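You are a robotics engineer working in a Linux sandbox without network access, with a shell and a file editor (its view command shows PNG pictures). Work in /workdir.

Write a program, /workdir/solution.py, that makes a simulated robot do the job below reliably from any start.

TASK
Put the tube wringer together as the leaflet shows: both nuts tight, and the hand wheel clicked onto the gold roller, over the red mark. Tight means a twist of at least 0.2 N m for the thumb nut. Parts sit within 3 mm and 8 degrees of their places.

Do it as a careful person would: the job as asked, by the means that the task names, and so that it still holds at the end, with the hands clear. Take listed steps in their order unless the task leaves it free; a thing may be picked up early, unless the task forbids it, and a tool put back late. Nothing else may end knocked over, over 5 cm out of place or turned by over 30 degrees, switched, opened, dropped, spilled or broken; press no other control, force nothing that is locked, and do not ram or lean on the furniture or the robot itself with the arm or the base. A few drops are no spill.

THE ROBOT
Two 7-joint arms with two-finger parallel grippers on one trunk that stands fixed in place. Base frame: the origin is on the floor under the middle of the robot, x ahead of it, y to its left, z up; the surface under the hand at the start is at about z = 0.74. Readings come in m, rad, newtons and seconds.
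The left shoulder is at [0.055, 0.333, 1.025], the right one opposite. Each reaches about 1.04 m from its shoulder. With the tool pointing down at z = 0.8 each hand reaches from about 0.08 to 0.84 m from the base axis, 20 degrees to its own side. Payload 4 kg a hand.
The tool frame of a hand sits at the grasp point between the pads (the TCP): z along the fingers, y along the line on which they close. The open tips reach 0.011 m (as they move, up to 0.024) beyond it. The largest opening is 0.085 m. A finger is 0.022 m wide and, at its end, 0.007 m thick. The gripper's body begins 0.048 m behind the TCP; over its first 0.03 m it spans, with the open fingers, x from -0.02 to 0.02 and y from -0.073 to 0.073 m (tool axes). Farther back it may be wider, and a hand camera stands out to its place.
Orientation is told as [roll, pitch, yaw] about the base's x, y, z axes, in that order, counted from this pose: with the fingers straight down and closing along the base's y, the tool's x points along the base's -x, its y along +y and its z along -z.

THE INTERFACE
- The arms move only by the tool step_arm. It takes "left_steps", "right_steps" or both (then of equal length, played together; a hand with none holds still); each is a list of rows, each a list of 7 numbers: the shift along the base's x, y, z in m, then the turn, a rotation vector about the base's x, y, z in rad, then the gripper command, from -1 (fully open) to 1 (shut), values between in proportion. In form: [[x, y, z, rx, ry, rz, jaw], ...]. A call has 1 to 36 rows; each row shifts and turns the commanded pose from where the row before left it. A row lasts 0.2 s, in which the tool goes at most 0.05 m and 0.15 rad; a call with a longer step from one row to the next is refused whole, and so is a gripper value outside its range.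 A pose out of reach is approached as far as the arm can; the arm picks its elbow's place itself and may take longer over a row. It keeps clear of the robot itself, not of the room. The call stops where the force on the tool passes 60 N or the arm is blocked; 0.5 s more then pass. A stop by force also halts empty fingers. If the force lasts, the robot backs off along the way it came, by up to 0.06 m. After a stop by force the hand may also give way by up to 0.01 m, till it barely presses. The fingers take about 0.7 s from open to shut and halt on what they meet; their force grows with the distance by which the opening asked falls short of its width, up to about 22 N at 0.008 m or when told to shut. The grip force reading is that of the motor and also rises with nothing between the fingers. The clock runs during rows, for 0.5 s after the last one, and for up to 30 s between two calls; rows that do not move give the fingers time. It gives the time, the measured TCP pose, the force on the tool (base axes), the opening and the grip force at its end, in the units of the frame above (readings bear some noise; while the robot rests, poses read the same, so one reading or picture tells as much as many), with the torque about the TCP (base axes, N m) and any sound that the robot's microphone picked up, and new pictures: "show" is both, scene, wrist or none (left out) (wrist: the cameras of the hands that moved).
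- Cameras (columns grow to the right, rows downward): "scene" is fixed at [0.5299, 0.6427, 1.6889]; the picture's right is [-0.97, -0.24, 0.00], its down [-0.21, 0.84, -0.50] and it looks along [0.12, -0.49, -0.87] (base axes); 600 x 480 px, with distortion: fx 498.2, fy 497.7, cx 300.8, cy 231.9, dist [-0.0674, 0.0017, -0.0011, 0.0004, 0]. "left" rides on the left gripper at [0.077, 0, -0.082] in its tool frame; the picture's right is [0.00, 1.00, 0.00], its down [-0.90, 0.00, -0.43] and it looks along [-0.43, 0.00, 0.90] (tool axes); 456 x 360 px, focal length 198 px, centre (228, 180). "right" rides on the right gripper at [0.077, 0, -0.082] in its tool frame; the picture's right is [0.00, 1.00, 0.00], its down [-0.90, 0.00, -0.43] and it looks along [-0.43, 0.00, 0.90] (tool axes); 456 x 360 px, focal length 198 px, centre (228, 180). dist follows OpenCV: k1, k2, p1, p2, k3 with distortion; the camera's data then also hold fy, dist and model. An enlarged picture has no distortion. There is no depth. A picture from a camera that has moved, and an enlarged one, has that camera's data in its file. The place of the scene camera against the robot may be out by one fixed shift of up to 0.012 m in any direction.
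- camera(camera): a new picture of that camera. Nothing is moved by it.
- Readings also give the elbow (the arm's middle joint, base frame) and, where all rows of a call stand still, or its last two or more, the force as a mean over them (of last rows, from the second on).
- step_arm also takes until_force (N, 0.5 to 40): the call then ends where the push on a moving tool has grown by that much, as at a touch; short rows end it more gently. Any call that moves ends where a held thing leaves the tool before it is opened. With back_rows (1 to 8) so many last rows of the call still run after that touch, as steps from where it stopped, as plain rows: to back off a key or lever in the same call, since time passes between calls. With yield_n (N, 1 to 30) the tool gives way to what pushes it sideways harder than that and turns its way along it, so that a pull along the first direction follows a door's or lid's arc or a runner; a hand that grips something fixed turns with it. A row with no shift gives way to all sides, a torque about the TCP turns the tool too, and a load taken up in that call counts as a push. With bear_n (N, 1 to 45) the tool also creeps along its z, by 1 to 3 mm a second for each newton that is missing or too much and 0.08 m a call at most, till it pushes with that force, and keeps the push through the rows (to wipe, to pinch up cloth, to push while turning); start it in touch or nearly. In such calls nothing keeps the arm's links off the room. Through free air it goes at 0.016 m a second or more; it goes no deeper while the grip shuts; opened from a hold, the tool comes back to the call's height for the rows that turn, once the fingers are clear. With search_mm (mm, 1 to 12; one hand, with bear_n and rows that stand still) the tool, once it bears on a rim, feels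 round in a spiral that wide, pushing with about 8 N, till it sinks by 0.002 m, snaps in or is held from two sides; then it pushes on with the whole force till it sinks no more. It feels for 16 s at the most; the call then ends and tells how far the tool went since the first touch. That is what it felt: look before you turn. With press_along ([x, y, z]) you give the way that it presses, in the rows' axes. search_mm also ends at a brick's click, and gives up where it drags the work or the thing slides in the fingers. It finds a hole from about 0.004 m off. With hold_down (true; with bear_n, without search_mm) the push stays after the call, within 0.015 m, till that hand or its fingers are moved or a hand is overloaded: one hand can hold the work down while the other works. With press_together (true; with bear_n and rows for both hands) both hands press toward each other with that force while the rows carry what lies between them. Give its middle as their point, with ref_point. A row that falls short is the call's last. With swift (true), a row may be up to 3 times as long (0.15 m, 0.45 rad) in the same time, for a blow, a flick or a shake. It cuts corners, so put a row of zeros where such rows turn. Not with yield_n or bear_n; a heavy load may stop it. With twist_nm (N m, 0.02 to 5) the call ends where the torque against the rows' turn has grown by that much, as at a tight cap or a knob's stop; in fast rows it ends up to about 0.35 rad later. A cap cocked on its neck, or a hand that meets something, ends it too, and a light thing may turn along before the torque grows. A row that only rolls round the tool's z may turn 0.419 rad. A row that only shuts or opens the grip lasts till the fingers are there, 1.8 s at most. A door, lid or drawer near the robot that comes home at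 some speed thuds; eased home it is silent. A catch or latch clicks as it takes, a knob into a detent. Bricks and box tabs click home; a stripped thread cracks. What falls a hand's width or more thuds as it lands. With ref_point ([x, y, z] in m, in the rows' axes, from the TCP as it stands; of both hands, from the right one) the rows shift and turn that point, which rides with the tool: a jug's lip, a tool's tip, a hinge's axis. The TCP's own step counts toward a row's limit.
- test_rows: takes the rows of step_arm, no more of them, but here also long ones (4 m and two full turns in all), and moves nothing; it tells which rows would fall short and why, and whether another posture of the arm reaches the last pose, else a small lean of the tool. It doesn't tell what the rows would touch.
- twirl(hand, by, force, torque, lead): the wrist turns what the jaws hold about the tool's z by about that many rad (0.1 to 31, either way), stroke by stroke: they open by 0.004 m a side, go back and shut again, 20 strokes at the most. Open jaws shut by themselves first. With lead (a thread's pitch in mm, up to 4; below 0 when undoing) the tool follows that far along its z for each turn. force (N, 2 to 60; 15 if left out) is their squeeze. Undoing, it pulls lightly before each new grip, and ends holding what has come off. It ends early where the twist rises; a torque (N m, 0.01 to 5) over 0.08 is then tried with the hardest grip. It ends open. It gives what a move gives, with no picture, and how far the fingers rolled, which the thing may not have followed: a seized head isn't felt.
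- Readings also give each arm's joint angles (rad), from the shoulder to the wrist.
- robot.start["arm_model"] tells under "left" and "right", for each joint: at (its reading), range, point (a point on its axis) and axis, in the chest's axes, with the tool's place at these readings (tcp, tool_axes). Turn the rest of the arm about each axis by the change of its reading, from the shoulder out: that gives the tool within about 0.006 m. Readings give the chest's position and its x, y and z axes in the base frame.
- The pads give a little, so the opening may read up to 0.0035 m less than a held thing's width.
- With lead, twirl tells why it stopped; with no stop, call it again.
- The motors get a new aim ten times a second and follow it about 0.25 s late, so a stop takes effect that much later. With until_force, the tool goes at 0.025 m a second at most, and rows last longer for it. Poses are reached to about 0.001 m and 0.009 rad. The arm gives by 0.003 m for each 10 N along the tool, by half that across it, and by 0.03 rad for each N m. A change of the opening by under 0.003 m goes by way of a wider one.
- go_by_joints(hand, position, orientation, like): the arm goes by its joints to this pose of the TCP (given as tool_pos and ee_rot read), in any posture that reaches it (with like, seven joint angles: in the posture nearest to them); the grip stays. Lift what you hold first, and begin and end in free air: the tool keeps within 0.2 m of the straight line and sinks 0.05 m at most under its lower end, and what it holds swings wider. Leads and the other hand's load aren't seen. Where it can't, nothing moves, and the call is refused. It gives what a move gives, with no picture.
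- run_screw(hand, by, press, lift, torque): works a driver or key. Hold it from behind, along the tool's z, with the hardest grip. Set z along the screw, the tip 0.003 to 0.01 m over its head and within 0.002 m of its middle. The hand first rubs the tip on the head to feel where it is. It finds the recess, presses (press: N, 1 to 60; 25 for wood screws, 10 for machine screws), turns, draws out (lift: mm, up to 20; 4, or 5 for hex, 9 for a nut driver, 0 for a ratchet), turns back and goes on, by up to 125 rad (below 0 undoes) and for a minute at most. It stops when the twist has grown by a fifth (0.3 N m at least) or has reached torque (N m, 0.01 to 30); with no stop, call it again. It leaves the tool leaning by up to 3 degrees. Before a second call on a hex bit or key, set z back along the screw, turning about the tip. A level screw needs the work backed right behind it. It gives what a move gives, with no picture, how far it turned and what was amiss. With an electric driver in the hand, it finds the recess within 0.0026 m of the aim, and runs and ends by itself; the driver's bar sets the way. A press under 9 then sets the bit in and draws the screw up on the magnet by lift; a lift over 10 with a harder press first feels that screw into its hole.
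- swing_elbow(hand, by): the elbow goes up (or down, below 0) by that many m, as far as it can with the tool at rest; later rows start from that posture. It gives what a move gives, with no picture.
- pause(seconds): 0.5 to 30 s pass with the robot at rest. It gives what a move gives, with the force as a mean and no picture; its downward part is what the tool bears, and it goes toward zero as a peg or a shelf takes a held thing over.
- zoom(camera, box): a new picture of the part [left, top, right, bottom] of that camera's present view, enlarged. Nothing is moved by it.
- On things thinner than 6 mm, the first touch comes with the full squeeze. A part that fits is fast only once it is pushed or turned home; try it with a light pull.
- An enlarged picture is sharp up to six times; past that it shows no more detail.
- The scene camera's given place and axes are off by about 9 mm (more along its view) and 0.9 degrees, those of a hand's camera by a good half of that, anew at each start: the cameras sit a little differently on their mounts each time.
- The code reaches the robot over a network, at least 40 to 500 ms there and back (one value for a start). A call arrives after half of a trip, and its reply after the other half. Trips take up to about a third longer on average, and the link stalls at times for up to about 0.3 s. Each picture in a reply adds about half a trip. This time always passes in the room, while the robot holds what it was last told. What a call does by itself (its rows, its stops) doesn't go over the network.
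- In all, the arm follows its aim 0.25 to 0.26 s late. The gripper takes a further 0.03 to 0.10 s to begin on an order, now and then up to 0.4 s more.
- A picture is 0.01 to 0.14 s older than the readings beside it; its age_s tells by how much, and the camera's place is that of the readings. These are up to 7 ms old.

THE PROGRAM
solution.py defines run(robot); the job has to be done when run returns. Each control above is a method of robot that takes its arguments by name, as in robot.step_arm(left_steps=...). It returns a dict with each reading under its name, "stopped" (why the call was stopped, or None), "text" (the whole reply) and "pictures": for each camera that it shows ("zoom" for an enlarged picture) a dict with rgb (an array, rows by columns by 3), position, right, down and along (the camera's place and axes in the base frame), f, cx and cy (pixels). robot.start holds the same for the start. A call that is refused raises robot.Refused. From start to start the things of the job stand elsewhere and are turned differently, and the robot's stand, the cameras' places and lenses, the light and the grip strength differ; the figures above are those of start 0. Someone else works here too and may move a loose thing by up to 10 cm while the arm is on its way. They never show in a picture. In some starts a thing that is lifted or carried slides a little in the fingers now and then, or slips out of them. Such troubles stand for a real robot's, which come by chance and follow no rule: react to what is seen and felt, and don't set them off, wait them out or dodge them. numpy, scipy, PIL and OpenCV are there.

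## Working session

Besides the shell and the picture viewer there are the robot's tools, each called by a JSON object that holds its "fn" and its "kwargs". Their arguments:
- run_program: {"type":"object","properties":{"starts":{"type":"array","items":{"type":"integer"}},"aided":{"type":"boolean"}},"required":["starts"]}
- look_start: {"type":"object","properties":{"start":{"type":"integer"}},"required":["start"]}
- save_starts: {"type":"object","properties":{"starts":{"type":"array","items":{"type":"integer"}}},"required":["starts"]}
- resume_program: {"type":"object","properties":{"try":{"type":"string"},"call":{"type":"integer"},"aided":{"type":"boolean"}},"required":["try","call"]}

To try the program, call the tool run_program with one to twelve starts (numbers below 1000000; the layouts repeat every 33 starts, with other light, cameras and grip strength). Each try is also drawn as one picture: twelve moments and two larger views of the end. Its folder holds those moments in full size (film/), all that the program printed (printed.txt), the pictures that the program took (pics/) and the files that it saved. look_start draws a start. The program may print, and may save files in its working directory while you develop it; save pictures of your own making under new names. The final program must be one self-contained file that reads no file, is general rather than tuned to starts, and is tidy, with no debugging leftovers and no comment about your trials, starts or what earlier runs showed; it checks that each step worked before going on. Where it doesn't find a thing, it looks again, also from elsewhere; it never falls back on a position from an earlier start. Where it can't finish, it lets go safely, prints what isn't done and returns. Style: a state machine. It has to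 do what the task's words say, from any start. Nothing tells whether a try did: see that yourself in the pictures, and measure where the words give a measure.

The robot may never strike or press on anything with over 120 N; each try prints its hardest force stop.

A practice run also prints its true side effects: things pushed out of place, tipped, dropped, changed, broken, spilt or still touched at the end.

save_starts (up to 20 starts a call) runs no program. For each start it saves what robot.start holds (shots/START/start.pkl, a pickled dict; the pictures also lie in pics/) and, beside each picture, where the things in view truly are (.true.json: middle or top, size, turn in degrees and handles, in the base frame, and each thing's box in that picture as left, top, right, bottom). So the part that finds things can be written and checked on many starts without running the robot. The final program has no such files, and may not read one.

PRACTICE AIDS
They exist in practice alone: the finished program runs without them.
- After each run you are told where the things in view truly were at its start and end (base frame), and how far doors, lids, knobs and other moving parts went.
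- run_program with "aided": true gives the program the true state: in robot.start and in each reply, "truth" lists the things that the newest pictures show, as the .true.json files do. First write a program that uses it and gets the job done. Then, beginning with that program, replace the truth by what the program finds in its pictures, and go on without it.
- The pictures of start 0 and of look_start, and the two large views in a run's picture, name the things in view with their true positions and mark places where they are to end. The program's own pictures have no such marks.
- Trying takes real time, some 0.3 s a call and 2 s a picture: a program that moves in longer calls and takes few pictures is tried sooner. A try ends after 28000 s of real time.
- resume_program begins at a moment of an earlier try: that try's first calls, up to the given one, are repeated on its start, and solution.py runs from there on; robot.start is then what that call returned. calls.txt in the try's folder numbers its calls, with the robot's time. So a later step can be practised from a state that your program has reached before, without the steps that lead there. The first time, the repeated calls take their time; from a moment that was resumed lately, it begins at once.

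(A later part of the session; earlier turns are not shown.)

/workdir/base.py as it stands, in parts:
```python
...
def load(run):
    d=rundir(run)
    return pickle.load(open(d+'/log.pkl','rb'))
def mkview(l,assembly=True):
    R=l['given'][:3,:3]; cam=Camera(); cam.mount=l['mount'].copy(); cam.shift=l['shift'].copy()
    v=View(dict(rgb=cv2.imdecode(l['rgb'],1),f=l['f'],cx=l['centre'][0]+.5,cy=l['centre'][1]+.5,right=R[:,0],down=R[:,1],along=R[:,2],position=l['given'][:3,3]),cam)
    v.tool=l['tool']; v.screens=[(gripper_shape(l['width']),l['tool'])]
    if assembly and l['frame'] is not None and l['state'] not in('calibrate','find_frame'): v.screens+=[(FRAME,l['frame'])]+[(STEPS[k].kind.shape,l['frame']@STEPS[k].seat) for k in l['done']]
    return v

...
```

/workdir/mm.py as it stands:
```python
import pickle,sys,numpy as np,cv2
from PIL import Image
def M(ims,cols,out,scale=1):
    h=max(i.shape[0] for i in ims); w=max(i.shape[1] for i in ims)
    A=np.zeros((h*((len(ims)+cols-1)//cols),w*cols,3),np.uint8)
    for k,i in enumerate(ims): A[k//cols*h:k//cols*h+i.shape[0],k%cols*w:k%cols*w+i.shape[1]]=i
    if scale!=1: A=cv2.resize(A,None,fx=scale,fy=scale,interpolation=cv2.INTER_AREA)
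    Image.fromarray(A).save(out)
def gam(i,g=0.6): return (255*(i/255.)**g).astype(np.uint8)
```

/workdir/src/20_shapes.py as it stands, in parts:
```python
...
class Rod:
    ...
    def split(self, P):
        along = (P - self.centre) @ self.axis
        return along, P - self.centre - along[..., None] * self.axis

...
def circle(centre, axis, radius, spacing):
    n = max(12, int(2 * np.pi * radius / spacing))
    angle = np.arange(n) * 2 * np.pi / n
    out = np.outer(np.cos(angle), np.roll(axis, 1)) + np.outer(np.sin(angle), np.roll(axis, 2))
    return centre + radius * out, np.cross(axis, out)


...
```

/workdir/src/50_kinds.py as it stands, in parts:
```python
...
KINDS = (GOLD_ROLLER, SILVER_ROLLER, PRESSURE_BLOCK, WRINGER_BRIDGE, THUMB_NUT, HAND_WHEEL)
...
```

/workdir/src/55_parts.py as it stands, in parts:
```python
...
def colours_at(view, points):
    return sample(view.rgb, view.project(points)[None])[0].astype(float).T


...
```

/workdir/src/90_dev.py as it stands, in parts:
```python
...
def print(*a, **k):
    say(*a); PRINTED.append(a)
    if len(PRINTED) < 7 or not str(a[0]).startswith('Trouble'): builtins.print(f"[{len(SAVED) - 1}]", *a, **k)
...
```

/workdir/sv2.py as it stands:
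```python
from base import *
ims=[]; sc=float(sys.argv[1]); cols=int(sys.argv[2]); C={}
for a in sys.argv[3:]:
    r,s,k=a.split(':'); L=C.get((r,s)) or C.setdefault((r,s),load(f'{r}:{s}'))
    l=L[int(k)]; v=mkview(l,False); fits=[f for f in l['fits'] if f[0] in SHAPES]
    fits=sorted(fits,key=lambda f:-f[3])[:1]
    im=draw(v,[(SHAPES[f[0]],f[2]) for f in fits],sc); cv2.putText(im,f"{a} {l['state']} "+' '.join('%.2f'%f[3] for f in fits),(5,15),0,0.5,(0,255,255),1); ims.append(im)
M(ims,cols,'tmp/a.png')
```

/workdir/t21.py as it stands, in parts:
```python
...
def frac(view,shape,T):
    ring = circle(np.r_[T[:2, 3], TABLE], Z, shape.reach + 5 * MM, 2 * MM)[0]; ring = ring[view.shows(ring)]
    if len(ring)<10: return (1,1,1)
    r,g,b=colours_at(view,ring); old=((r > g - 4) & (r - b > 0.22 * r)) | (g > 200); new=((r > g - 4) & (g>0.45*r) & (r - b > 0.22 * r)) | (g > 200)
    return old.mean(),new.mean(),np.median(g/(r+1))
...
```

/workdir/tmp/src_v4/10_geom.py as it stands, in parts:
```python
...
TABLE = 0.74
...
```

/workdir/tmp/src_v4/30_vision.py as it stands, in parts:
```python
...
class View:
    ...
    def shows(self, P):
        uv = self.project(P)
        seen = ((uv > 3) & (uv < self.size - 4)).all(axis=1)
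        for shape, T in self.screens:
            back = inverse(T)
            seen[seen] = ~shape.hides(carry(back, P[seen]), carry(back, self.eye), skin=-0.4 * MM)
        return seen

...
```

```bash
cd /workdir && export OMP_NUM_THREADS=1 OPENBLAS_NUM_THREADS=1 && ./seg.sh 18 75 0 6 400; ./seg.sh 18 75 36 48 300; python3 sv2.py 1 2 18:75:48 18:75:49 18:75:59 18:75:60; cat src/30_vision.py src/55_parts.py
```

```text
[0] start t=15 cpu=0.0 
    fit#1 FRAME s=0.76 (0.6657,0.0248,0.7400,-89.9) d=[5.7  0.09 0.  ] [-0.   -0.   -0.06] [3.38 2.26 3.21 8.15 5.97 4.15]
[1] calibrate t=37 cpu=0.9 
[1] find_frame t=37 cpu=4.6 
[2] survey t=110 cpu=65.2 thumb nut/0 1.07 (0.6760,0.2219,0.7470,0.0); thumb nut/0 1.07 (0.8204,-0.0204,0.7470,0.0); hand wheel/0 0.82 (0.7120,-0.1630,0.7688,-95.3); pressure block/0 0.80 (0.7213,0.2017,0.7550,39.3); gold roller/0 0.80 (0.5740,-0.1486,0.7609,-95.8); bridge/0 0.79 (0.5356,0.0209,0.7400,126.5); silver roller/0 0.79 (0.6351,-0.1544,0.7609,84.3); pressure block/0 0.59 (0.7026,-0.0732,
[3] choose t=110 cpu=0.3 gold roller/0 0.80 (0.5740,-0.1486,0.7609,-95.8) left cost 0.20 lean 0/0 spot None
    view#11 true [([0.574, -0.159, 0.761], 31.0)]
    spot#12 0 0.71 (0.5743,-0.1483,0.7609,-95.8); 0 0.61 (0.5757,-0.1479,0.7529,-97.0)
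[4] approach t=127 cpu=1.8 
    feel [ 0.19 -0.13 28.62] -> [1.29 2.57 0.62] F [-1.   0.1  0.4]
    feel [172.91 -91.87 -14.5 ] -> [173.34 -92.07   5.7 ] F [ 0.1  0.  -1.4]
[5] pick t=137 cpu=0.0 w 0.0258 q [ 0.61  1.28 -0.68  0.54  0.65  1.43  0.73]
[6] carry_over t=142 cpu=0.0 w 0.0258 q [ 0.29  1.15 -0.68  0.68  0.62  1.45  0.87]
[36] choose t=673 cpu=8.0 pressure block/1 0.54 (0.4960,0.2297,0.7470,-58.8) right cost 2.28 lean 35/55 spot pressure block/0 1.00 (0.5159,0.2248,0.7550,-45.0)
    spot#61 0 0.62 (0.5022,0.2111,0.7552,85.5); 0 0.62 (0.5022,0.2111,0.7552,85.5); 1 0.41 (0.5016,0.2157,0.7574,89.0); 1 0.40 (0.4941,0.2332,0.7470,116.3)
[37] approach t=681 cpu=4.0 
[38] choose t=681 cpu=0.8 pressure block/0 0.54 (0.5022,0.2111,0.7552,85.5) right cost 0.26 lean 1/0 spot None
    spot#63 0 0.59 (0.5018,0.2121,0.7550,84.8); 0 0.57 (0.5018,0.2122,0.7549,84.8); 1 0.47 (0.5015,0.2064,0.7575,85.6); 1 0.46 (0.5006,0.2051,0.7553,85.0)
[39] approach t=694 cpu=3.8 
    feel [-0.84 -0.73 25.63] -> [ 0.06 -1.63 -3.17] F [ 0.  -0.3  0.4]
    feel [-238.38 -164.2   -66.4 ] -> [-237.98 -165.7   -44.8 ] F [ 0.2 -0.2  0. ]
[40] pick t=706 cpu=0.0 w 0.0138 q [ 0.77  1.24 -0.52  0.58  0.5   1.4   0.43]
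[41] carry_over t=712 cpu=0.1 w 0.0138 q [ 0.37  1.08 -0.32  0.65  0.28  1.43 -0.57]
    view#64 true [([0.667, -0.027, 0.845], -90.0), ([0.666, 0.076, 0.821], -90.0)]
    fit#64 BLOCK s=0.68 (0.6678,-0.0269,0.8458,0.1) d=[0.54 0.07 0.17] [ 0.05 -0.05  0.04] 
    fit#64 BLOCK s=0.73 (0.6685,-0.0270,0.8468,0.0) d=[1.22 0.04 1.18] [0.03 0.27 0.02] 
     > 716s F [1.  0.6 1.3] T [0.04, -0.02, 0.0] w 0.0138 (0.6649,-0.0261,0.8482,0.0) stopped in row 13 (right hand): TOUCH
    feel [-0.43  0.37 17.17] -> [-0.39 -0.04  0.37] F [1.  0.6 1.3]
[42] insert t=716 cpu=0.2 
     > 724s F [ 0.3 -0.1  1.3] T [0.01, 0.04, 0.0] w 0.0002 (0.6653,-0.0267,0.8596,0.1) stopped in row 12 (right hand): TOUCH
    feel [-0.3 -1.1 22.7] -> [ 0.4 -0.6  7.8] F [ 0.3 -0.1  1.3]
[43] press_home t=725 cpu=0.1 
[44] choose t=731 cpu=1.3 bridge/0 0.79 (0.5353,0.0207,0.7400,126.5) left cost 0.31 lean 0/0 spot None
    view#65 true [([0.536, 0.021, 0.752], 126.0)]
    spot#66 0 0.72 (0.5352,0.0206,0.7400,126.6); 0 0.63 (0.5368,0.0211,0.7480,126.3)
[45] approach t=738 cpu=0.8 
    feel [-0.08 -0.55 26.53] -> [2.32 0.25 0.33] F [-0.8  0.1 -1. ]
    feel [   4.15 -130.69  -96.5 ] -> [   4.17 -130.51  -75.6 ] F [-0.2  0.4 -1. ]
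[46] pick t=745 cpu=0.0 w 0.0143 q [ 0.32  0.92 -0.49  1.37  0.46  0.96  0.03]
[47] carry_over t=749 cpu=0.0 w 0.0143 q [ 0.33  1.1  -0.59  0.6   0.52  1.52  0.92]
    view#67 true [([0.665, 0.023, 0.877], 90.0)]
    fit#67 BRIDGE s=0.70 (0.6646,0.0239,0.8648,-89.4) d=[-0.53 -0.07  0.58] [0.19 0.54 0.24] 
    fit#67 BRIDGE s=0.71 (0.6646,0.0239,0.8651,-89.4) d=[-0.52 -0.08  0.83] [0.18 0.61 0.24] 
     > 759s F [-1.7  0.8  0.7] T [-0.03, -0.03, 0.0] w 0.0143 (0.6660,0.0248,0.8723,-90.1) stopped in row 15 (left hand): TOUCH
    feel [ 0.53  0.11 22.48] -> [0.12 0.11 0.48] F [-1.7  0.8  0.7]
[48] insert t=759 cpu=0.2 


# ---------------------------------------------------------------- seeing

class Camera:
    """Corrections to the given place of a camera: a shift in the room and a twist on its mount."""

    def __init__(self):
        self.shift = np.zeros(3)
        self.mount = np.zeros(6)


class View:
    """One picture, and the known things (shape, pose) that may hide a part in it."""

    def __init__(self, picture, camera, screens=()):
        self.rgb = np.ascontiguousarray(picture["rgb"])
        self.f, self.centre = picture["f"], np.array([picture["cx"], picture["cy"]]) - 0.5
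        if picture.get("dist") is not None:
            K = np.array([[self.f, 0, self.centre[0]], [0, picture["fy"], self.centre[1]], [0, 0, 1]])
            self.rgb = cv2.undistort(self.rgb, K, np.array(picture["dist"], float))
        axes = np.array([picture["right"], picture["down"], picture["along"]]).T
        self.given = pose(picture["position"], Rotation.from_matrix(axes).as_matrix())
        self.camera, self.screens = camera, list(screens)
        self.size = np.array(self.rgb.shape[1::-1])
        self.tones = cv2.GaussianBlur(255 * ((self.rgb.astype(np.float32) + 4) / 259) ** 0.6, (0, 0), 0.9)

    @property
    def pose(self):
        return shifted(self.given, self.camera.shift) @ twist(self.camera.mount)

    @property
    def eye(self):
        return self.pose[:3, 3]

    def project(self, P):
        q = carry(inverse(self.pose), P)
        return self.centre + self.f * q[..., :2] / np.maximum(q[..., 2:], 1e-4)

    def shows(self, P):
        uv = self.project(P)
        seen = ((uv > 3) & (uv < self.size - 4)).all(axis=1)
        for shape, T in self.screens:
            back = inverse(T)
            seen[seen] = ~shape.hides(carry(back, P[seen]), carry(back, self.eye), skin=-0.4 * MM)
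        return seen

    def pixel_size(self, point):
        return max(carry(inverse(self.pose), point)[2], 0.02) / self.f


def sample(image, uv):
    uv = uv.astype(np.float32)
    return cv2.remap(image, uv[..., 0], uv[..., 1], cv2.INTER_LINEAR, borderMode=cv2.BORDER_REPLICATE)


def edges_across(view, uv, normal, reach):
    """For each point, the offsets and strengths of the three likeliest edges along its normal."""
    steps = np.arange(-reach - 2, reach + 3)
    track = uv[:, None] + steps[None, :, None] * normal[:, None]
    aside = (normal[:, ::-1] * [-2, 2])[:, None]
    profile = sum(sample(view.tones, track + k * aside) for k in (-1, 0, 1)) / 3
    slope = np.linalg.norm(profile[:, 2:] - profile[:, :-2], axis=2) / 2
    before, here, after = slope[:, :-2], slope[:, 1:-1], slope[:, 2:]
    peak = (here >= before) & (here > after)
    offset = steps[2:-2] + peak * 0.5 * (before - after) / np.minimum(before - 2 * here + after, -1e-6)
    strength = peak * here ** 2 / (here ** 2 + 16)
    best = np.argsort(-strength * np.exp(-0.5 * (offset / reach) ** 2), axis=1)[:, :3]
    return np.take_along_axis(offset, best, 1), np.take_along_axis(strength, best, 1)


def match_outline(view, shape, T, blur):
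    """Edges near the shape's outline, in units of the blur, and how the outline moves with pose and mount."""
    P, D = shape.outline(carry(inverse(T), view.eye))
    seen = view.shows(carry(T, P))
    P, D = P[seen], D[seen]
    uv = view.project(carry(T, P))
    run = view.project(carry(T, P + D * MM)) - uv
    size = view.pixel_size(T[:3, 3])
    long = np.linalg.norm(run, axis=1) > 0.25 * MM / size
    if long.sum() < 8:
        return None
    P, uv, normal = P[long], uv[long], unit(run[long])[:, ::-1] * [-1, 1]
    width = max(blur / size, 1.1)
    offset, strength = edges_across(view, uv, normal, int(2 * width + 3))
    to_camera = inverse(view.pose) @ T
    q = carry(to_camera, P)
    g = np.column_stack([normal * view.f, -((uv - view.centre) * normal).sum(1)]) / q[:, 2:]
    a = g @ to_camera[:3, :3]
    return offset / width, strength, np.hstack([a, np.cross(P, a), -g, -np.cross(q, g)]) / width


def refine(views, shape, T, spread, blur=2 * MM, calibrate=False):
    """Fits the shape's outline to the edges in the views.

    spread: how far the pose may be off, as three shifts and three turns in the shape's own axes.
    Returns the pose and the share of the outline that lies on edges.
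    """
    camera, start, support = views[0].camera, T, 0.0
    stiffness = 1 / np.maximum(np.r_[spread, np.repeat([6 * MM, 0.012], 3) * calibrate], 1e-7) ** 2
    finest = 0.25 * MM
    blurs = np.geomspace(blur, finest, 2 + int(2.5 * np.log(blur / finest)))
    for width in [blur, *blurs, finest]:
        matches = [m for m in (match_outline(view, shape, T, width) for view in views) if m]
        if not matches:
            return start, 0.0
        offset, strength, J = (np.vstack(column) for column in zip(*matches))
        moved = inverse(start) @ T
        drift = np.r_[moved[:3, 3], turn_vector(moved[:3, :3]), camera.mount * calibrate]
        step = np.zeros(12)
        for _ in range(5):
            weight = strength * np.exp(-0.5 * (offset - (J @ step)[:, None]) ** 2)
            support = weight.max(axis=1).mean()
            weight /= 4 * (weight.sum(axis=1, keepdims=True) + 0.2)
            step = np.linalg.solve((J.T * weight.sum(1)) @ J + np.diag(stiffness),
                                   J.T @ (weight * offset).sum(1) - stiffness * drift)
        T = T @ twist(step[:6])
        if calibrate:
            camera.mount = camera.mount + step[6:]
    return T, support


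class Plan:
    """A view laid out on a level plane, as maps of edge directions and of one colour."""

    def __init__(self, view, tint, height, centre, half, cell):
        self.view, self.height, self.cell = view, height, cell
        self.half = int(half / cell)
        self.origin = np.asarray(centre[:2]) - self.half * cell
        n = 2 * self.half + 1
        grid = np.dstack([*np.meshgrid(*(self.origin[:, None] + cell * np.arange(n))), np.full((n, n), height)])
        uv = view.project(grid)
        rough = grid[::4, ::4]
        shown = view.shows(rough.reshape(-1, 3)).reshape(rough.shape[:2]).astype(np.float32)
        self.shown = cv2.resize(shown, None, fx=4, fy=4, interpolation=cv2.INTER_NEAREST)[:n, :n]
        smooth = max(0.3, 0.4 * cell / view.pixel_size(np.r_[centre[:2], height]))
        tones = sample(cv2.GaussianBlur(view.tones, (0, 0), smooth), uv)
        gx, gy = (cv2.Sobel(tones, cv2.CV_32F, *d) / 8 for d in ((1, 0), (0, 1)))
        xx, yy, xy = (gx * gx).sum(2), (gy * gy).sum(2), (gx * gy).sum(2)
        self.edges = np.dstack([yy - xx, -2 * xy]) * (self.shown / (xx + yy + 40))[..., None]
        self.colour = sample(tint(*cv2.split(cv2.GaussianBlur(view.rgb.astype(np.float32), (0, 0), 0.7))), uv)

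    def stencils(self, shape, T, half):
        """What the shape at this pose leaves in the maps: edge directions, and inside against surroundings."""
        eye, n = self.view.eye, 2 * half + 1

        def cells(P):
            P = carry(T, P)
            P = eye + (P - eye) * ((self.height - eye[2]) / (P[:, 2] - eye[2]))[:, None]
            return (P[:, :2] - T[:2, 3]) / self.cell + half

        P, D = shape.outline(carry(inverse(T), eye))
        at = cells(P)
        run = cells(P + D * self.cell) - at
        weight, angle = np.linalg.norm(run, axis=1), 2 * np.arctan2(run[:, 1], run[:, 0])
        col, row = np.clip(np.round(at).astype(int), 0, n - 1).T
        edges, inside = np.zeros((n, n, 2), np.float32), np.zeros((n, n), np.uint8)
        np.add.at(edges, (row, col), np.c_[np.cos(angle), np.sin(angle)] * (weight / weight.sum())[:, None])
        cv2.fillConvexPoly(inside, cv2.convexHull(np.round(cells(shape.coloured)).astype(np.int32)), 1)
        around = cv2.dilate(inside, np.ones((9, 9), np.uint8)) - cv2.dilate(inside, np.ones((3, 3), np.uint8))
        return edges, (inside / inside.sum() - around / max(around.sum(), 1)).astype(np.float32)


def search(view, shape, tint, rests, centre, radius, count=3):
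    """The likeliest poses of a shape near a point, best first, as (score, pose).

    rests: the poses to try, all at one height; only their place on the table is changed.
    """
    height, cell = rests[0][2, 3] + (rests[0][:3, :3] @ shape.coloured.mean(0))[2], shape.cell
    half = int(1.4 * shape.reach / cell) + 6
    tiles = int(np.ceil(radius / (70 * cell)))
    step = int(radius / tiles / cell) + 1
    plan = Plan(view, tint, height, centre, (tiles * step + half + 1) * cell, cell)
    found = []
    for i, j in itertools.product(range(1 - tiles, tiles, 2), repeat=2):
        middle = plan.half + np.array([i, j]) * step
        window = tuple(slice(m - step - half, m + step + half + 1) for m in middle[::-1])
        shown = plan.shown[window][half:-half, half:-half]
        if not shown.any():
            continue
        scores = []
        for rest in rests:
            edges, inside = plan.stencils(shape, shifted(rest, np.r_[plan.origin + middle * cell, 0]), half)
            scores.append(cv2.matchTemplate(plan.edges[window], edges, cv2.TM_CCORR)
                          + 0.4 * np.tanh(cv2.matchTemplate(plan.colour[window], inside, cv2.TM_CCORR)))
        which, score = np.argmax(scores, axis=0), np.max(scores, axis=0) * shown
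        for row, col in np.argwhere((score == cv2.dilate(score, np.ones((9, 9)))) & (score > 0.2)):
            place = plan.origin + (middle - step + [col, row]) * cell
            found.append((float(score[row, col]), shifted(rests[which[row, col]], np.r_[place, 0])))
    return distinct(found, 0.6 * shape.reach)[:count]


def distinct(found, gap):
    kept = []
    for score, T in sorted(found, key=lambda entry: -entry[0]):
        if all(np.linalg.norm(T[:3, 3] - other[:3, 3]) > gap for _, other in kept):
            kept.append((score, T))
    return kept


# ---------------------------------------------------------------- finding parts in a view

def around(T, shape, margin):
    """Corners of a box round a shape at a pose, for framing it in a picture."""
    low, high = shape.corners.min(axis=0) - margin, shape.corners.max(axis=0) + margin
    return carry(T, np.array(list(itertools.product(*zip(low, high)))))


def colours_at(view, points):
    return sample(view.rgb, view.project(points)[None])[0].astype(float).T


def red_mark_seen(views, frame):
    """How red the place of the mark looks if the frame stands so."""
    points = carry(frame, np.array([(x, y, 8.3) for x in range(74, 97, 4) for y in range(-9, 10, 6)]) * MM)
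    values = [np.zeros(1)]
    for view in views:
        seen = view.shows(points) & ~FRAME.hides(carry(inverse(frame), points), carry(inverse(frame), view.eye))
        if seen.any():
            values.append(redness(*colours_at(view, points[seen])))
    return np.concatenate(values).mean()


def spot_frames(view, centre, radius):
    """Poses at which a view shows the frame, best first."""
    rests = [flat_pose(0, 0, TABLE, yaw) for yaw in np.arange(0, np.pi, np.pi / 36)]
    fits = [refine([view], FRAME, T, (0.01, 0.01, 0.015, 0.015, 0.015, 0.1), 4 * MM)
            for _, T in search(view, FRAME, greenness, rests, centre, radius, 5)]
    return [T for T, support in sorted(fits, key=lambda fit: -fit[1]) if support > 0.55]


def is_plausible(view, shape, T):
    """Whether most of a part is in view, with wood round it: a part drawn in the leaflet has none."""
    eye = carry(inverse(T), view.eye)
    outline = carry(T, shape.outline(eye)[0])
    if view.shows(outline).sum() <= 0.6 * len(outline):
        return False
    ring = circle(np.r_[T[:2, 3], TABLE], Z, shape.reach + 5 * MM, 2 * MM)[0]
    ring = ring[view.shows(ring) & ~shape.hides(carry(inverse(T), ring), eye)]
    if len(ring) < 10:
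        return True
    r, g, b = colours_at(view, ring)
    return np.mean(((r > g - 4) & (g > 0.45 * r) & (r - b > 0.22 * r)) | (g > 200)) > 0.5


def reversed_ends(shape, T):
    """The pose turned by half a turn about the vertical through the middle of the coloured solid."""
    middle = carry(T, shape.coloured.mean(axis=0))
    return pose(middle, HALF_TURNS[1][:3, :3]) @ shifted(T, -middle)


def fit_part(views, kind, rest, start, askew):
    """The best (pose, support) near a start: level or, where that fits clearly better, askew; either way round."""
    shape, fits = kind.shape, []
    up, tilts = np.abs(start[2, :3]), 1 - kind.spin
    for _ in range(3 if rest.two_ended else 1):
        level = refine(views, shape, start, np.r_[5 * MM * (1 - up), 0.2 * up * tilts], 1.5 * shape.cell)
        fits.append(level)
        if askew:
            T, support = refine(views, shape, start, np.r_[[5 * MM] * 3, 0.2 * tilts], 4 * MM)
            if T[2, 3] > TABLE + (rest.height - 2) * MM:
                fits.append((T, support - 0.05))
        start = reversed_ends(shape, level[0])
    return max(fits, key=lambda fit: fit[1])


def spot_parts(views, kind, rests, centre, radius, layers, askew):
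    """Parts of a kind that the first view shows near a point, fitted to all views.

    layers: groups of heights above the table on which a part may lie; each group is searched at its first.
    """
    view, shape, found, parts = views[0], kind.shape, [], []
    for rest, levels in itertools.product(rests, layers):
        count = int(np.ceil(np.radians(rest.period) * shape.reach / (3.5 * shape.cell))) or 1
        poses = [rest.at(0, 0, levels[0], np.radians(rest.period) * k / count) for k in range(count)]
        found += [(match, T, rest, levels) for match, T in search(view, shape, kind.tint, poses, centre, radius)]
    for match, T, rest, levels in sorted(found, key=lambda entry: -entry[0])[:8]:
        for level in levels if match > 0.3 else ():
            along_sight = (T[:3, 3] - view.eye) * (level - levels[0]) / (T[2, 3] - view.eye[2])
            fitted, support = fit_part(views, kind, rest, shifted(T, along_sight), askew)
            if is_plausible(view, shape, fitted):
                parts.append(Part(kind, rest, fitted, (match + support) / 2 + rest.credit))
    return parts
```

View /workdir/tmp/a.png

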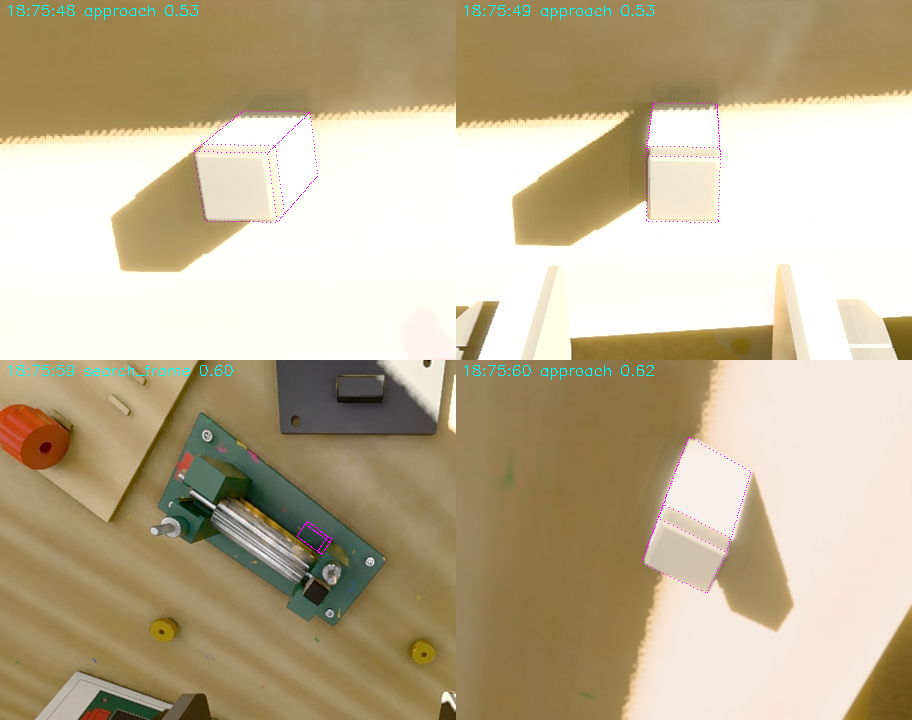

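```bash
cd /workdir && export OMP_NUM_THREADS=1 OPENBLAS_NUM_THREADS=1 && cat appr.py bench.py | head -120; ls shots | sort -n | tr '\n' ' '; ls runs | tr '\n' ' '
```

```text
import glob,re,sys
import numpy as np
R={}
for run in sys.argv[1:]:
  for d in sorted(glob.glob('runs/%03d_start*'%int(run))):
    L=open(d+'/dev.txt').read().split('\n'); kind=None
    for i,l in enumerate(L[:-1]):
        m=re.match(r'\[\d+\] choose \S+ \S+ (.*?)/(\d) ([\d.]+)',l)
        if m: kind=m[1]; far=float(m[3])
        if re.match(r'\[\d+\] approach',l):
            m=re.match(r'\s+spot#(\d+) (\d) ([\d.]+) \((.*?)\)',L[i-1])
            if not m: continue
            nxt=[x for x in L[i+1:i+14] if x.startswith(('[','Trouble'))][:2]
            ok='pick' in nxt[0] and 'Trouble' not in nxt[1]
            if ok and float(m[3])<0.68: print("LOW",d[5:],kind,m[1],m[2],m[3],m[4],far)
            if ok: R.setdefault((kind,m[2]),[]).append((float(m[3]),far))
            elif 'choose' not in nxt[0]: print(d[5:],kind,m[1],m[2],m[3],m[4],far,[n[:60] for n in nxt if 'Trouble' in n])
for k,v in sorted(R.items()): v=np.array(v); print(k,len(v),'close',np.sort(v[:,0])[:6],np.median(v[:,0]),'far',np.sort(v[:,1])[:6])
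from base import *
import os, multiprocessing as mp
cv2.setNumThreads(1)
exec(os.environ.get('PATCH',''))
KIND=[k for k in KINDS if sys.argv[1] in k.name][0]
def one(run):
    L=load(run); s=int(run.split(':')[1])%33
    true=[p for p in true_parts(s) if p.kind is KIND]; others=[p for p in true_parts(s) if p.kind is not KIND]
    views=[]
    for l in L:
        if l['state']=='survey': views.append(l)
        elif views and l['state']=='approach': break
    best=[0]*len(true); false=[]
    for n,l in enumerate(views):
        v=mkview(l); d=v.pose[:3,2]; target=v.eye+d*(TABLE-v.eye[2])/d[2]
        mid=np.array(v.size)/2; ray=v.pose[:3,:3]@np.r_[(mid-v.centre)/v.f,1]; target=v.eye+ray*(TABLE-v.eye[2])/ray[2]
        for p in spot_parts([v],KIND,KIND.rests if 'all' in sys.argv else KIND.rests[:1],target,0.2):
            ds=[np.linalg.norm((p.pose-t.pose)[:2,3]) for t in true]; k=int(np.argmin(ds))
            if ds[k]<0.012:
                if not p.fallen: best[k]=max(best[k],p.score)
            elif all(p.gap_to(o)>0.006 for o in others+true) and FRAME.distance(carry(inverse(l['frame']),p.pose[:3,3]))>0.004: false.append((round(p.score,2),KIND.rests.index(p.rest),n,np.round(carry(inverse(l['frame']),p.pose[:3,3])[:2],2).tolist()))
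    return run,np.round(best,2),sorted(false,reverse=True)[:2]
runs=['13:0','13:1','13:3','13:4','13:6','13:16','10:2','10:5','10:7','10:8','10:10','10:12','10:13']
with mp.Pool(2) as P:
    for r in P.imap(one,runs): print(*r)
0 1 2 3 4 5 6 7 8 9 10 11 12 13 14 15 16 17 18 19 002_start0 003_start0 004_start0 005_start16 006_start1 007_start1 008_start1 009_start0 009_start10 009_start12 009_start13 009_start16 009_start2 009_start3 009_start5 009_start6 009_start8 010_start0 010_start10 010_start12 010_start13 010_start16 010_start2 010_start3 010_start4 010_start5 010_start6 010_start7 010_start8 011_start3 012_start2 013_start0 013_start1 013_start16 013_start3 013_start4 013_start6 014_start0 014_start1 014_start10 014_start12 014_start16 014_start2 014_start3 014_start4 014_start5 014_start6 014_start7 014_start8 015_start34 015_start35 015_start37 015_start38 015_start39 015_start40 015_start41 015_start42 015_start43 015_start44 015_start45 015_start46 016_start36 016_start47 016_start48 016_start49 016_start50 016_start51 016_start52 016_start74 017_start0 018_start66 018_start69 018_start71 018_start73 018_start75 018_start78 018_start80 018_start81 018_start82 018_start83 018_start84 018_start85 019_start69 020_start43 020_start69 020_start82 
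```

```bash
cd /workdir && export OMP_NUM_THREADS=1 OPENBLAS_NUM_THREADS=1 && cat > sun.py <<'E'
from base import *
import os
seen=set()
for d in sorted(glob.glob('runs/*_start*'),reverse=True):
    s=d.split('start')[1]
    if s in seen or not os.path.exists(d+'/log.pkl'): continue
    L=pickle.load(open(d+'/log.pkl','rb'))
    S=[(i,l) for i,l in enumerate(L) if l['state']=='survey' and l.get('truth')][:6]
    if len(S)<6: continue
    seen.add(s); worst={}; frac=[]
    for i,l in S:
        v=mkview(l,False); frac.append((v.rgb.min(2)>215).mean())
        for t in l['truth']:
            if not any(k.name in t['name'] for k in KINDS): continue
            ring=circle(np.r_[t['centre'][:2],TABLE],Z,max(t['size'])/2+0.004,0.003)[0]; ring=ring[v.shows(ring)]
            if len(ring)>10:
                b=(colours_at(v,ring)[1]>235).mean(); key=t['name']+str(round(t['centre'][0],2)); worst[key]=max(worst.get(key,0),b)
    print(d,'white %.2f'%np.mean(frac),{k:round(b,2) for k,b in worst.items() if b>0.15})
E
python3 sun.py
```

```text
runs/020_start82 white 0.00 {}
runs/020_start69 white 0.00 {}
runs/020_start43 white 0.00 {}
runs/018_start85 white 0.00 {}
runs/018_start84 white 0.00 {}
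runs/018_start83 white 0.00 {}
runs/018_start81 white 0.00 {}
runs/018_start80 white 0.00 {}
runs/018_start78 white 0.00 {}
runs/018_start75 white 0.06 {'pressure block0.5': np.float64(0.41), 'gold roller0.57': np.float64(0.21)}
runs/018_start73 white 0.00 {}
runs/018_start71 white 0.00 {}
runs/018_start66 white 0.00 {}
runs/016_start74 white 0.00 {}
runs/016_start52 white 0.00 {}
runs/016_start51 white 0.01 {}
runs/016_start50 white 0.00 {}
runs/016_start49 white 0.00 {}
runs/016_start48 white 0.00 {}
runs/016_start47 white 0.00 {}
runs/016_start36 white 0.00 {}
runs/015_start46 white 0.00 {}
runs/015_start45 white 0.01 {}
runs/015_start44 white 0.00 {}
runs/015_start42 white 0.00 {}
runs/015_start41 white 0.00 {}
runs/015_start40 white 0.00 {}
runs/015_start39 white 0.10 {'gold roller0.47': np.float64(0.31)}
runs/015_start38 white 0.00 {}
runs/015_start37 white 0.00 {}
runs/015_start35 white 0.00 {}
runs/015_start34 white 0.00 {}
runs/014_start8 white 0.02 {}
runs/014_start7 white 0.00 {}
runs/014_start6 white 0.06 {'gold roller0.47': np.float64(0.48)}
runs/014_start5 white 0.00 {}
runs/014_start4 white 0.00 {}
runs/014_start3 white 0.00 {}
runs/014_start2 white 0.00 {}
runs/014_start16 white 0.09 {'gold roller0.62': np.float64(0.47), 'pressure block0.53': np.float64(0.33), 'wringer bridge0.69': np.float64(0.18), 'pressure block0.54': np.float64(0.82), 'thumb nut0.54': np.float64(0.57)}
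runs/014_start12 white 0.00 {}
runs/014_start10 white 0.16 {'gold roller0.55': np.float64(0.33), 'thumb nut0.44': np.float64(0.71)}
runs/014_start1 white 0.00 {}
runs/014_start0 white 0.04 {}
runs/010_start13 white 0.00 {}
```

```bash
cd /workdir && export OMP_NUM_THREADS=1 OPENBLAS_NUM_THREADS=1 && python3 appr.py 14 15 16 18 20 | cut -c1-220; python3 - <<'E'
from base import *
ims=[]
for run in '18:75','14:16':
    L=load(run)
    S=[l for l in L if l['state']=='survey'][:6]
    ims+=[cv2.resize(cv2.imdecode(l['rgb'],1),None,fx=0.9,fy=0.9) for l in S]
M(ims,3,'tmp/a.png')
E
```

```text
LOW 014_start16 gold roller 12 0 0.61 0.6244,-0.1551,0.7609,-103.5 0.71
LOW 014_start2 gold roller 30 0 0.57 0.5521,0.0332,0.7529,-37.0 0.71
014_start3 silver roller 43 0 0.45 0.7164,-0.0211,0.7529,83.9 0.57 ['Trouble: the silver roller is not where it was seen']
014_start4 pressure block 58 0 0.50 0.5287,-0.0594,0.7550,91.1 0.58 ['Trouble: the pressure block is not where it was seen']
014_start4 pressure block 66 0 0.37 0.5291,0.1072,0.7550,91.8 0.52 ['Trouble: the pressure block is not where it was seen']
014_start4 pressure block 87 0 0.43 0.5433,-0.0703,0.7630,11.3 0.54 ['Trouble: the pressure block is not where it was seen']
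014_start4 pressure block 95 0 0.37 0.6023,-0.0762,0.7550,90.0 0.59 ['Trouble: the pressure block is not where it was seen']
014_start4 pressure block 103 0 0.47 0.8206,-0.1716,0.7630,9.2 0.57 ['Trouble: the pressure block is not where it was seen']
014_start4 pressure block 111 0 0.39 0.6025,0.1180,0.7630,3.3 0.6 ['Trouble: the pressure block is not where it was seen']
014_start4 bridge 125 0 0.34 0.5023,0.3334,0.7400,0.1 0.95 ['Trouble: the bridge is not where it was seen']
014_start4 thumb nut 165 1 0.34 0.6505,-0.2874,0.7524,-27.6 0.53 ['Trouble: the thumb nut is not where it was seen']
014_start4 thumb nut 173 0 0.39 0.5672,-0.0655,0.7550,-0.0 0.57 ['Trouble: the thumb nut is not where it was seen']
014_start4 thumb nut 181 1 0.40 0.6346,-0.2517,0.7524,67.8 0.56 ['Trouble: the thumb nut is not where it was seen']
014_start4 thumb nut 189 1 0.18 0.5403,-0.1416,0.7604,-105.6 0.52 ['Trouble: the thumb nut is not where it was seen']
014_start4 thumb nut 197 1 0.37 0.8421,0.2151,0.7524,91.0 0.54 ['Trouble: the thumb nut is not where it was seen']
014_start4 thumb nut 205 0 0.17 0.4942,-0.2104,0.7470,-0.0 0.58 ['Trouble: the thumb nut is not where it was seen']
LOW 014_start6 gold roller 12 0 0.67 0.4706,-0.1981,0.7609,-79.8 0.74
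014_start7 pressure block 85 0 0.48 0.6542,0.0654,0.7550,0.2 0.59 ['Trouble: the pressure block is not where it was seen']
014_start7 pressure block 93 0 0.39 0.5793,-0.1068,0.7630,92.1 0.57 ['Trouble: the pressure block is not where it was seen']
014_start7 pressure block 101 1 0.51 0.8891,0.0667,0.7470,-100.8 0.59 ['Trouble: the pressure block is not where it was seen']
014_start7 bridge 115 0 0.40 0.7265,-0.0119,0.7400,72.2 0.54 ['Trouble: the bridge is not where it was seen']
014_start7 thumb nut 168 1 0.49 0.5744,-0.0521,0.7604,-169.8 0.65 ['Trouble: the thumb nut is not where it was seen']
014_start7 thumb nut 176 1 0.51 0.6420,0.0986,0.7524,-110.2 0.71 ['Trouble: the thumb nut is not where it was seen']
014_start7 thumb nut 186 1 0.49 0.6425,0.0977,0.7524,-109.7 0.52 ['Trouble: the thumb nut is not where it was seen']
015_start35 pressure block 38 0 0.44 0.5894,-0.0770,0.7755,91.0 0.57 ['Trouble: the pressure block is not where it was seen']
015_start35 pressure block 50 0 0.60 0.8307,-0.0402,0.7613,81.8 0.54 ['Trouble: the fingers met something on the way to the pressur']
LOW 015_start35 pressure block 64 0 0.61 0.6160,-0.0265,0.8263,1.2 0.63
LOW 015_start37 gold roller 12 0 0.65 0.5066,-0.1882,0.7609,-113.3 0.74
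015_start38 pressure block 34 0 0.45 0.7041,0.0384,0.7448,-0.3 0.65 ['Trouble: the pressure block is not where it was seen']
LOW 015_start38 pressure block 46 0 0.53 0.6668,0.0740,0.8208,-0.3 0.67
015_start39 thumb nut 31 0 0.94 0.4840,0.0588,0.7470,-0.0 1.1 ['Trouble: the fingers met something on the way to the thumb n']
015_start43 pressure block 37 1 0.59 0.5717,-0.1244,0.8309,-174.3 0.7 []
LOW 015_start43 pressure block 47 0 0.62 0.5657,-0.1262,0.8197,-0.8 0.7
016_start36 gold roller 34 0 0.78 0.4331,-0.1916,0.7609,-93.0 0.78 ['Trouble: the fingers met something on the way to the gold ro']
016_start36 gold roller 52 0 0.75 0.4345,-0.1914,0.7609,-93.0 0.66 ['Trouble: the fingers met something on the way to the gold ro']
LOW 016_start47 thumb nut 102 1 0.66 0.5567,0.1765,0.7524,90.9 1.06
016_start48 pressure block 54 0 0.86 0.5599,-0.1259,0.7550,63.0 0.87 []
016_start49 thumb nut 113 1 0.44 0.5957,-0.1786,0.7524,166.8 0.74 ['Trouble: the thumb nut is not where it was seen']
016_start49 thumb nut 125 1 0.41 0.7823,-0.1873,0.7587,-117.0 0.66 ['Trouble: the thumb nut is not where it was seen']
016_start52 silver roller 39 0 0.53 0.6872,-0.0418,0.8036,89.8 0.63 ['Trouble: the silver roller is not where it was seen']
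016_start52 silver roller 61 0 0.47 0.6931,-0.0118,0.7739,89.9 0.61 ['Trouble: the silver roller is not where it was seen']
016_start52 silver roller 83 0 0.52 0.6881,-0.0228,0.8149,89.5 0.55 ['Trouble: the silver roller is not where it was seen']
016_start52 silver roller 95 0 0.54 0.6930,-0.0276,0.7939,90.5 0.56 ['Trouble: the silver roller is not where it was seen']
LOW 018_start66 gold roller 12 0 0.67 0.6282,-0.1455,0.7609,-101.3 0.76
018_start75 pressure block 25 0 0.41 0.7022,-0.0540,0.7630,-1.2 0.59 ['Trouble: the pressure block is not where it was seen']
018_start75 pressure block 37 0 0.50 0.6298,-0.0646,0.7588,-0.0 0.59 ['Trouble: the pressure block is not where it was seen']
018_start75 pressure block 49 0 0.45 0.5013,0.2120,0.7545,84.7 0.57 ['Trouble: the pressure block is not where it was seen']
LOW 018_start75 pressure block 63 0 0.59 0.5018,0.2121,0.7550,84.8 0.54
LOW 018_start84 thumb nut 76 1 0.66 0.5556,-0.0227,0.7524,92.2 1.0
018_start85 bridge 29 0 0.86 0.7472,0.2447,0.7400,121.3 0.9 ['Trouble: the fingers missed the bridge']
('bridge', '0') 39 close [0.69 0.72 0.73 0.75 0.75 0.77] 0.83 far [0.61 0.76 0.77 0.78 0.79 0.82]
('gold roller', '0') 55 close [0.57 0.61 0.65 0.67 0.67 0.7 ] 0.75 far [0.65 0.66 0.68 0.69 0.69 0.7 ]
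('hand wheel', '0') 36 close [0.68 0.71 0.72 0.72 0.72 0.72] 0.755 far [0.66 0.67 0.71 0.73 0.74 0.74]
('hand wheel', '1') 2 close [0.8  0.85] 0.825 far [0.96 0.98]
('hand wheel', '2') 3 close [0.71 0.78 0.78] 0.78 far [0.8  0.81 0.81]
('pressure block', '0') 91 close [0.53 0.59 0.61 0.62 0.72 0.73] 0.84 far [0.54 0.63 0.63 0.63 0.63 0.64]
('pressure block', '1') 12 close [0.83 0.83 0.84 0.85 0.87 0.87] 0.88 far [0.78 0.79 0.84 0.85 0.87 0.88]
('silver roller', '0') 47 close [0.7  0.71 0.71 0.72 0.73 0.74] 0.8 far [0.69 0.7  0.72 0.72 0.72 0.74]
('thumb nut', '0') 91 close [0.73 0.74 0.76 0.77 0.79 0.79] 0.9 far [0.75 0.95 0.95 0.95 0.97 0.99]
('thumb nut', '1') 5 close [0.66 0.66 0.8  0.81 0.85] 0.8 far [1.   1.06 1.06 1.08 1.11]
('thumb nut', '2') 7 close [0.96 0.97 0.98 0.99 1.02 1.02] 0.99 far [1.   1.05 1.06 1.06 1.07 1.08]
```

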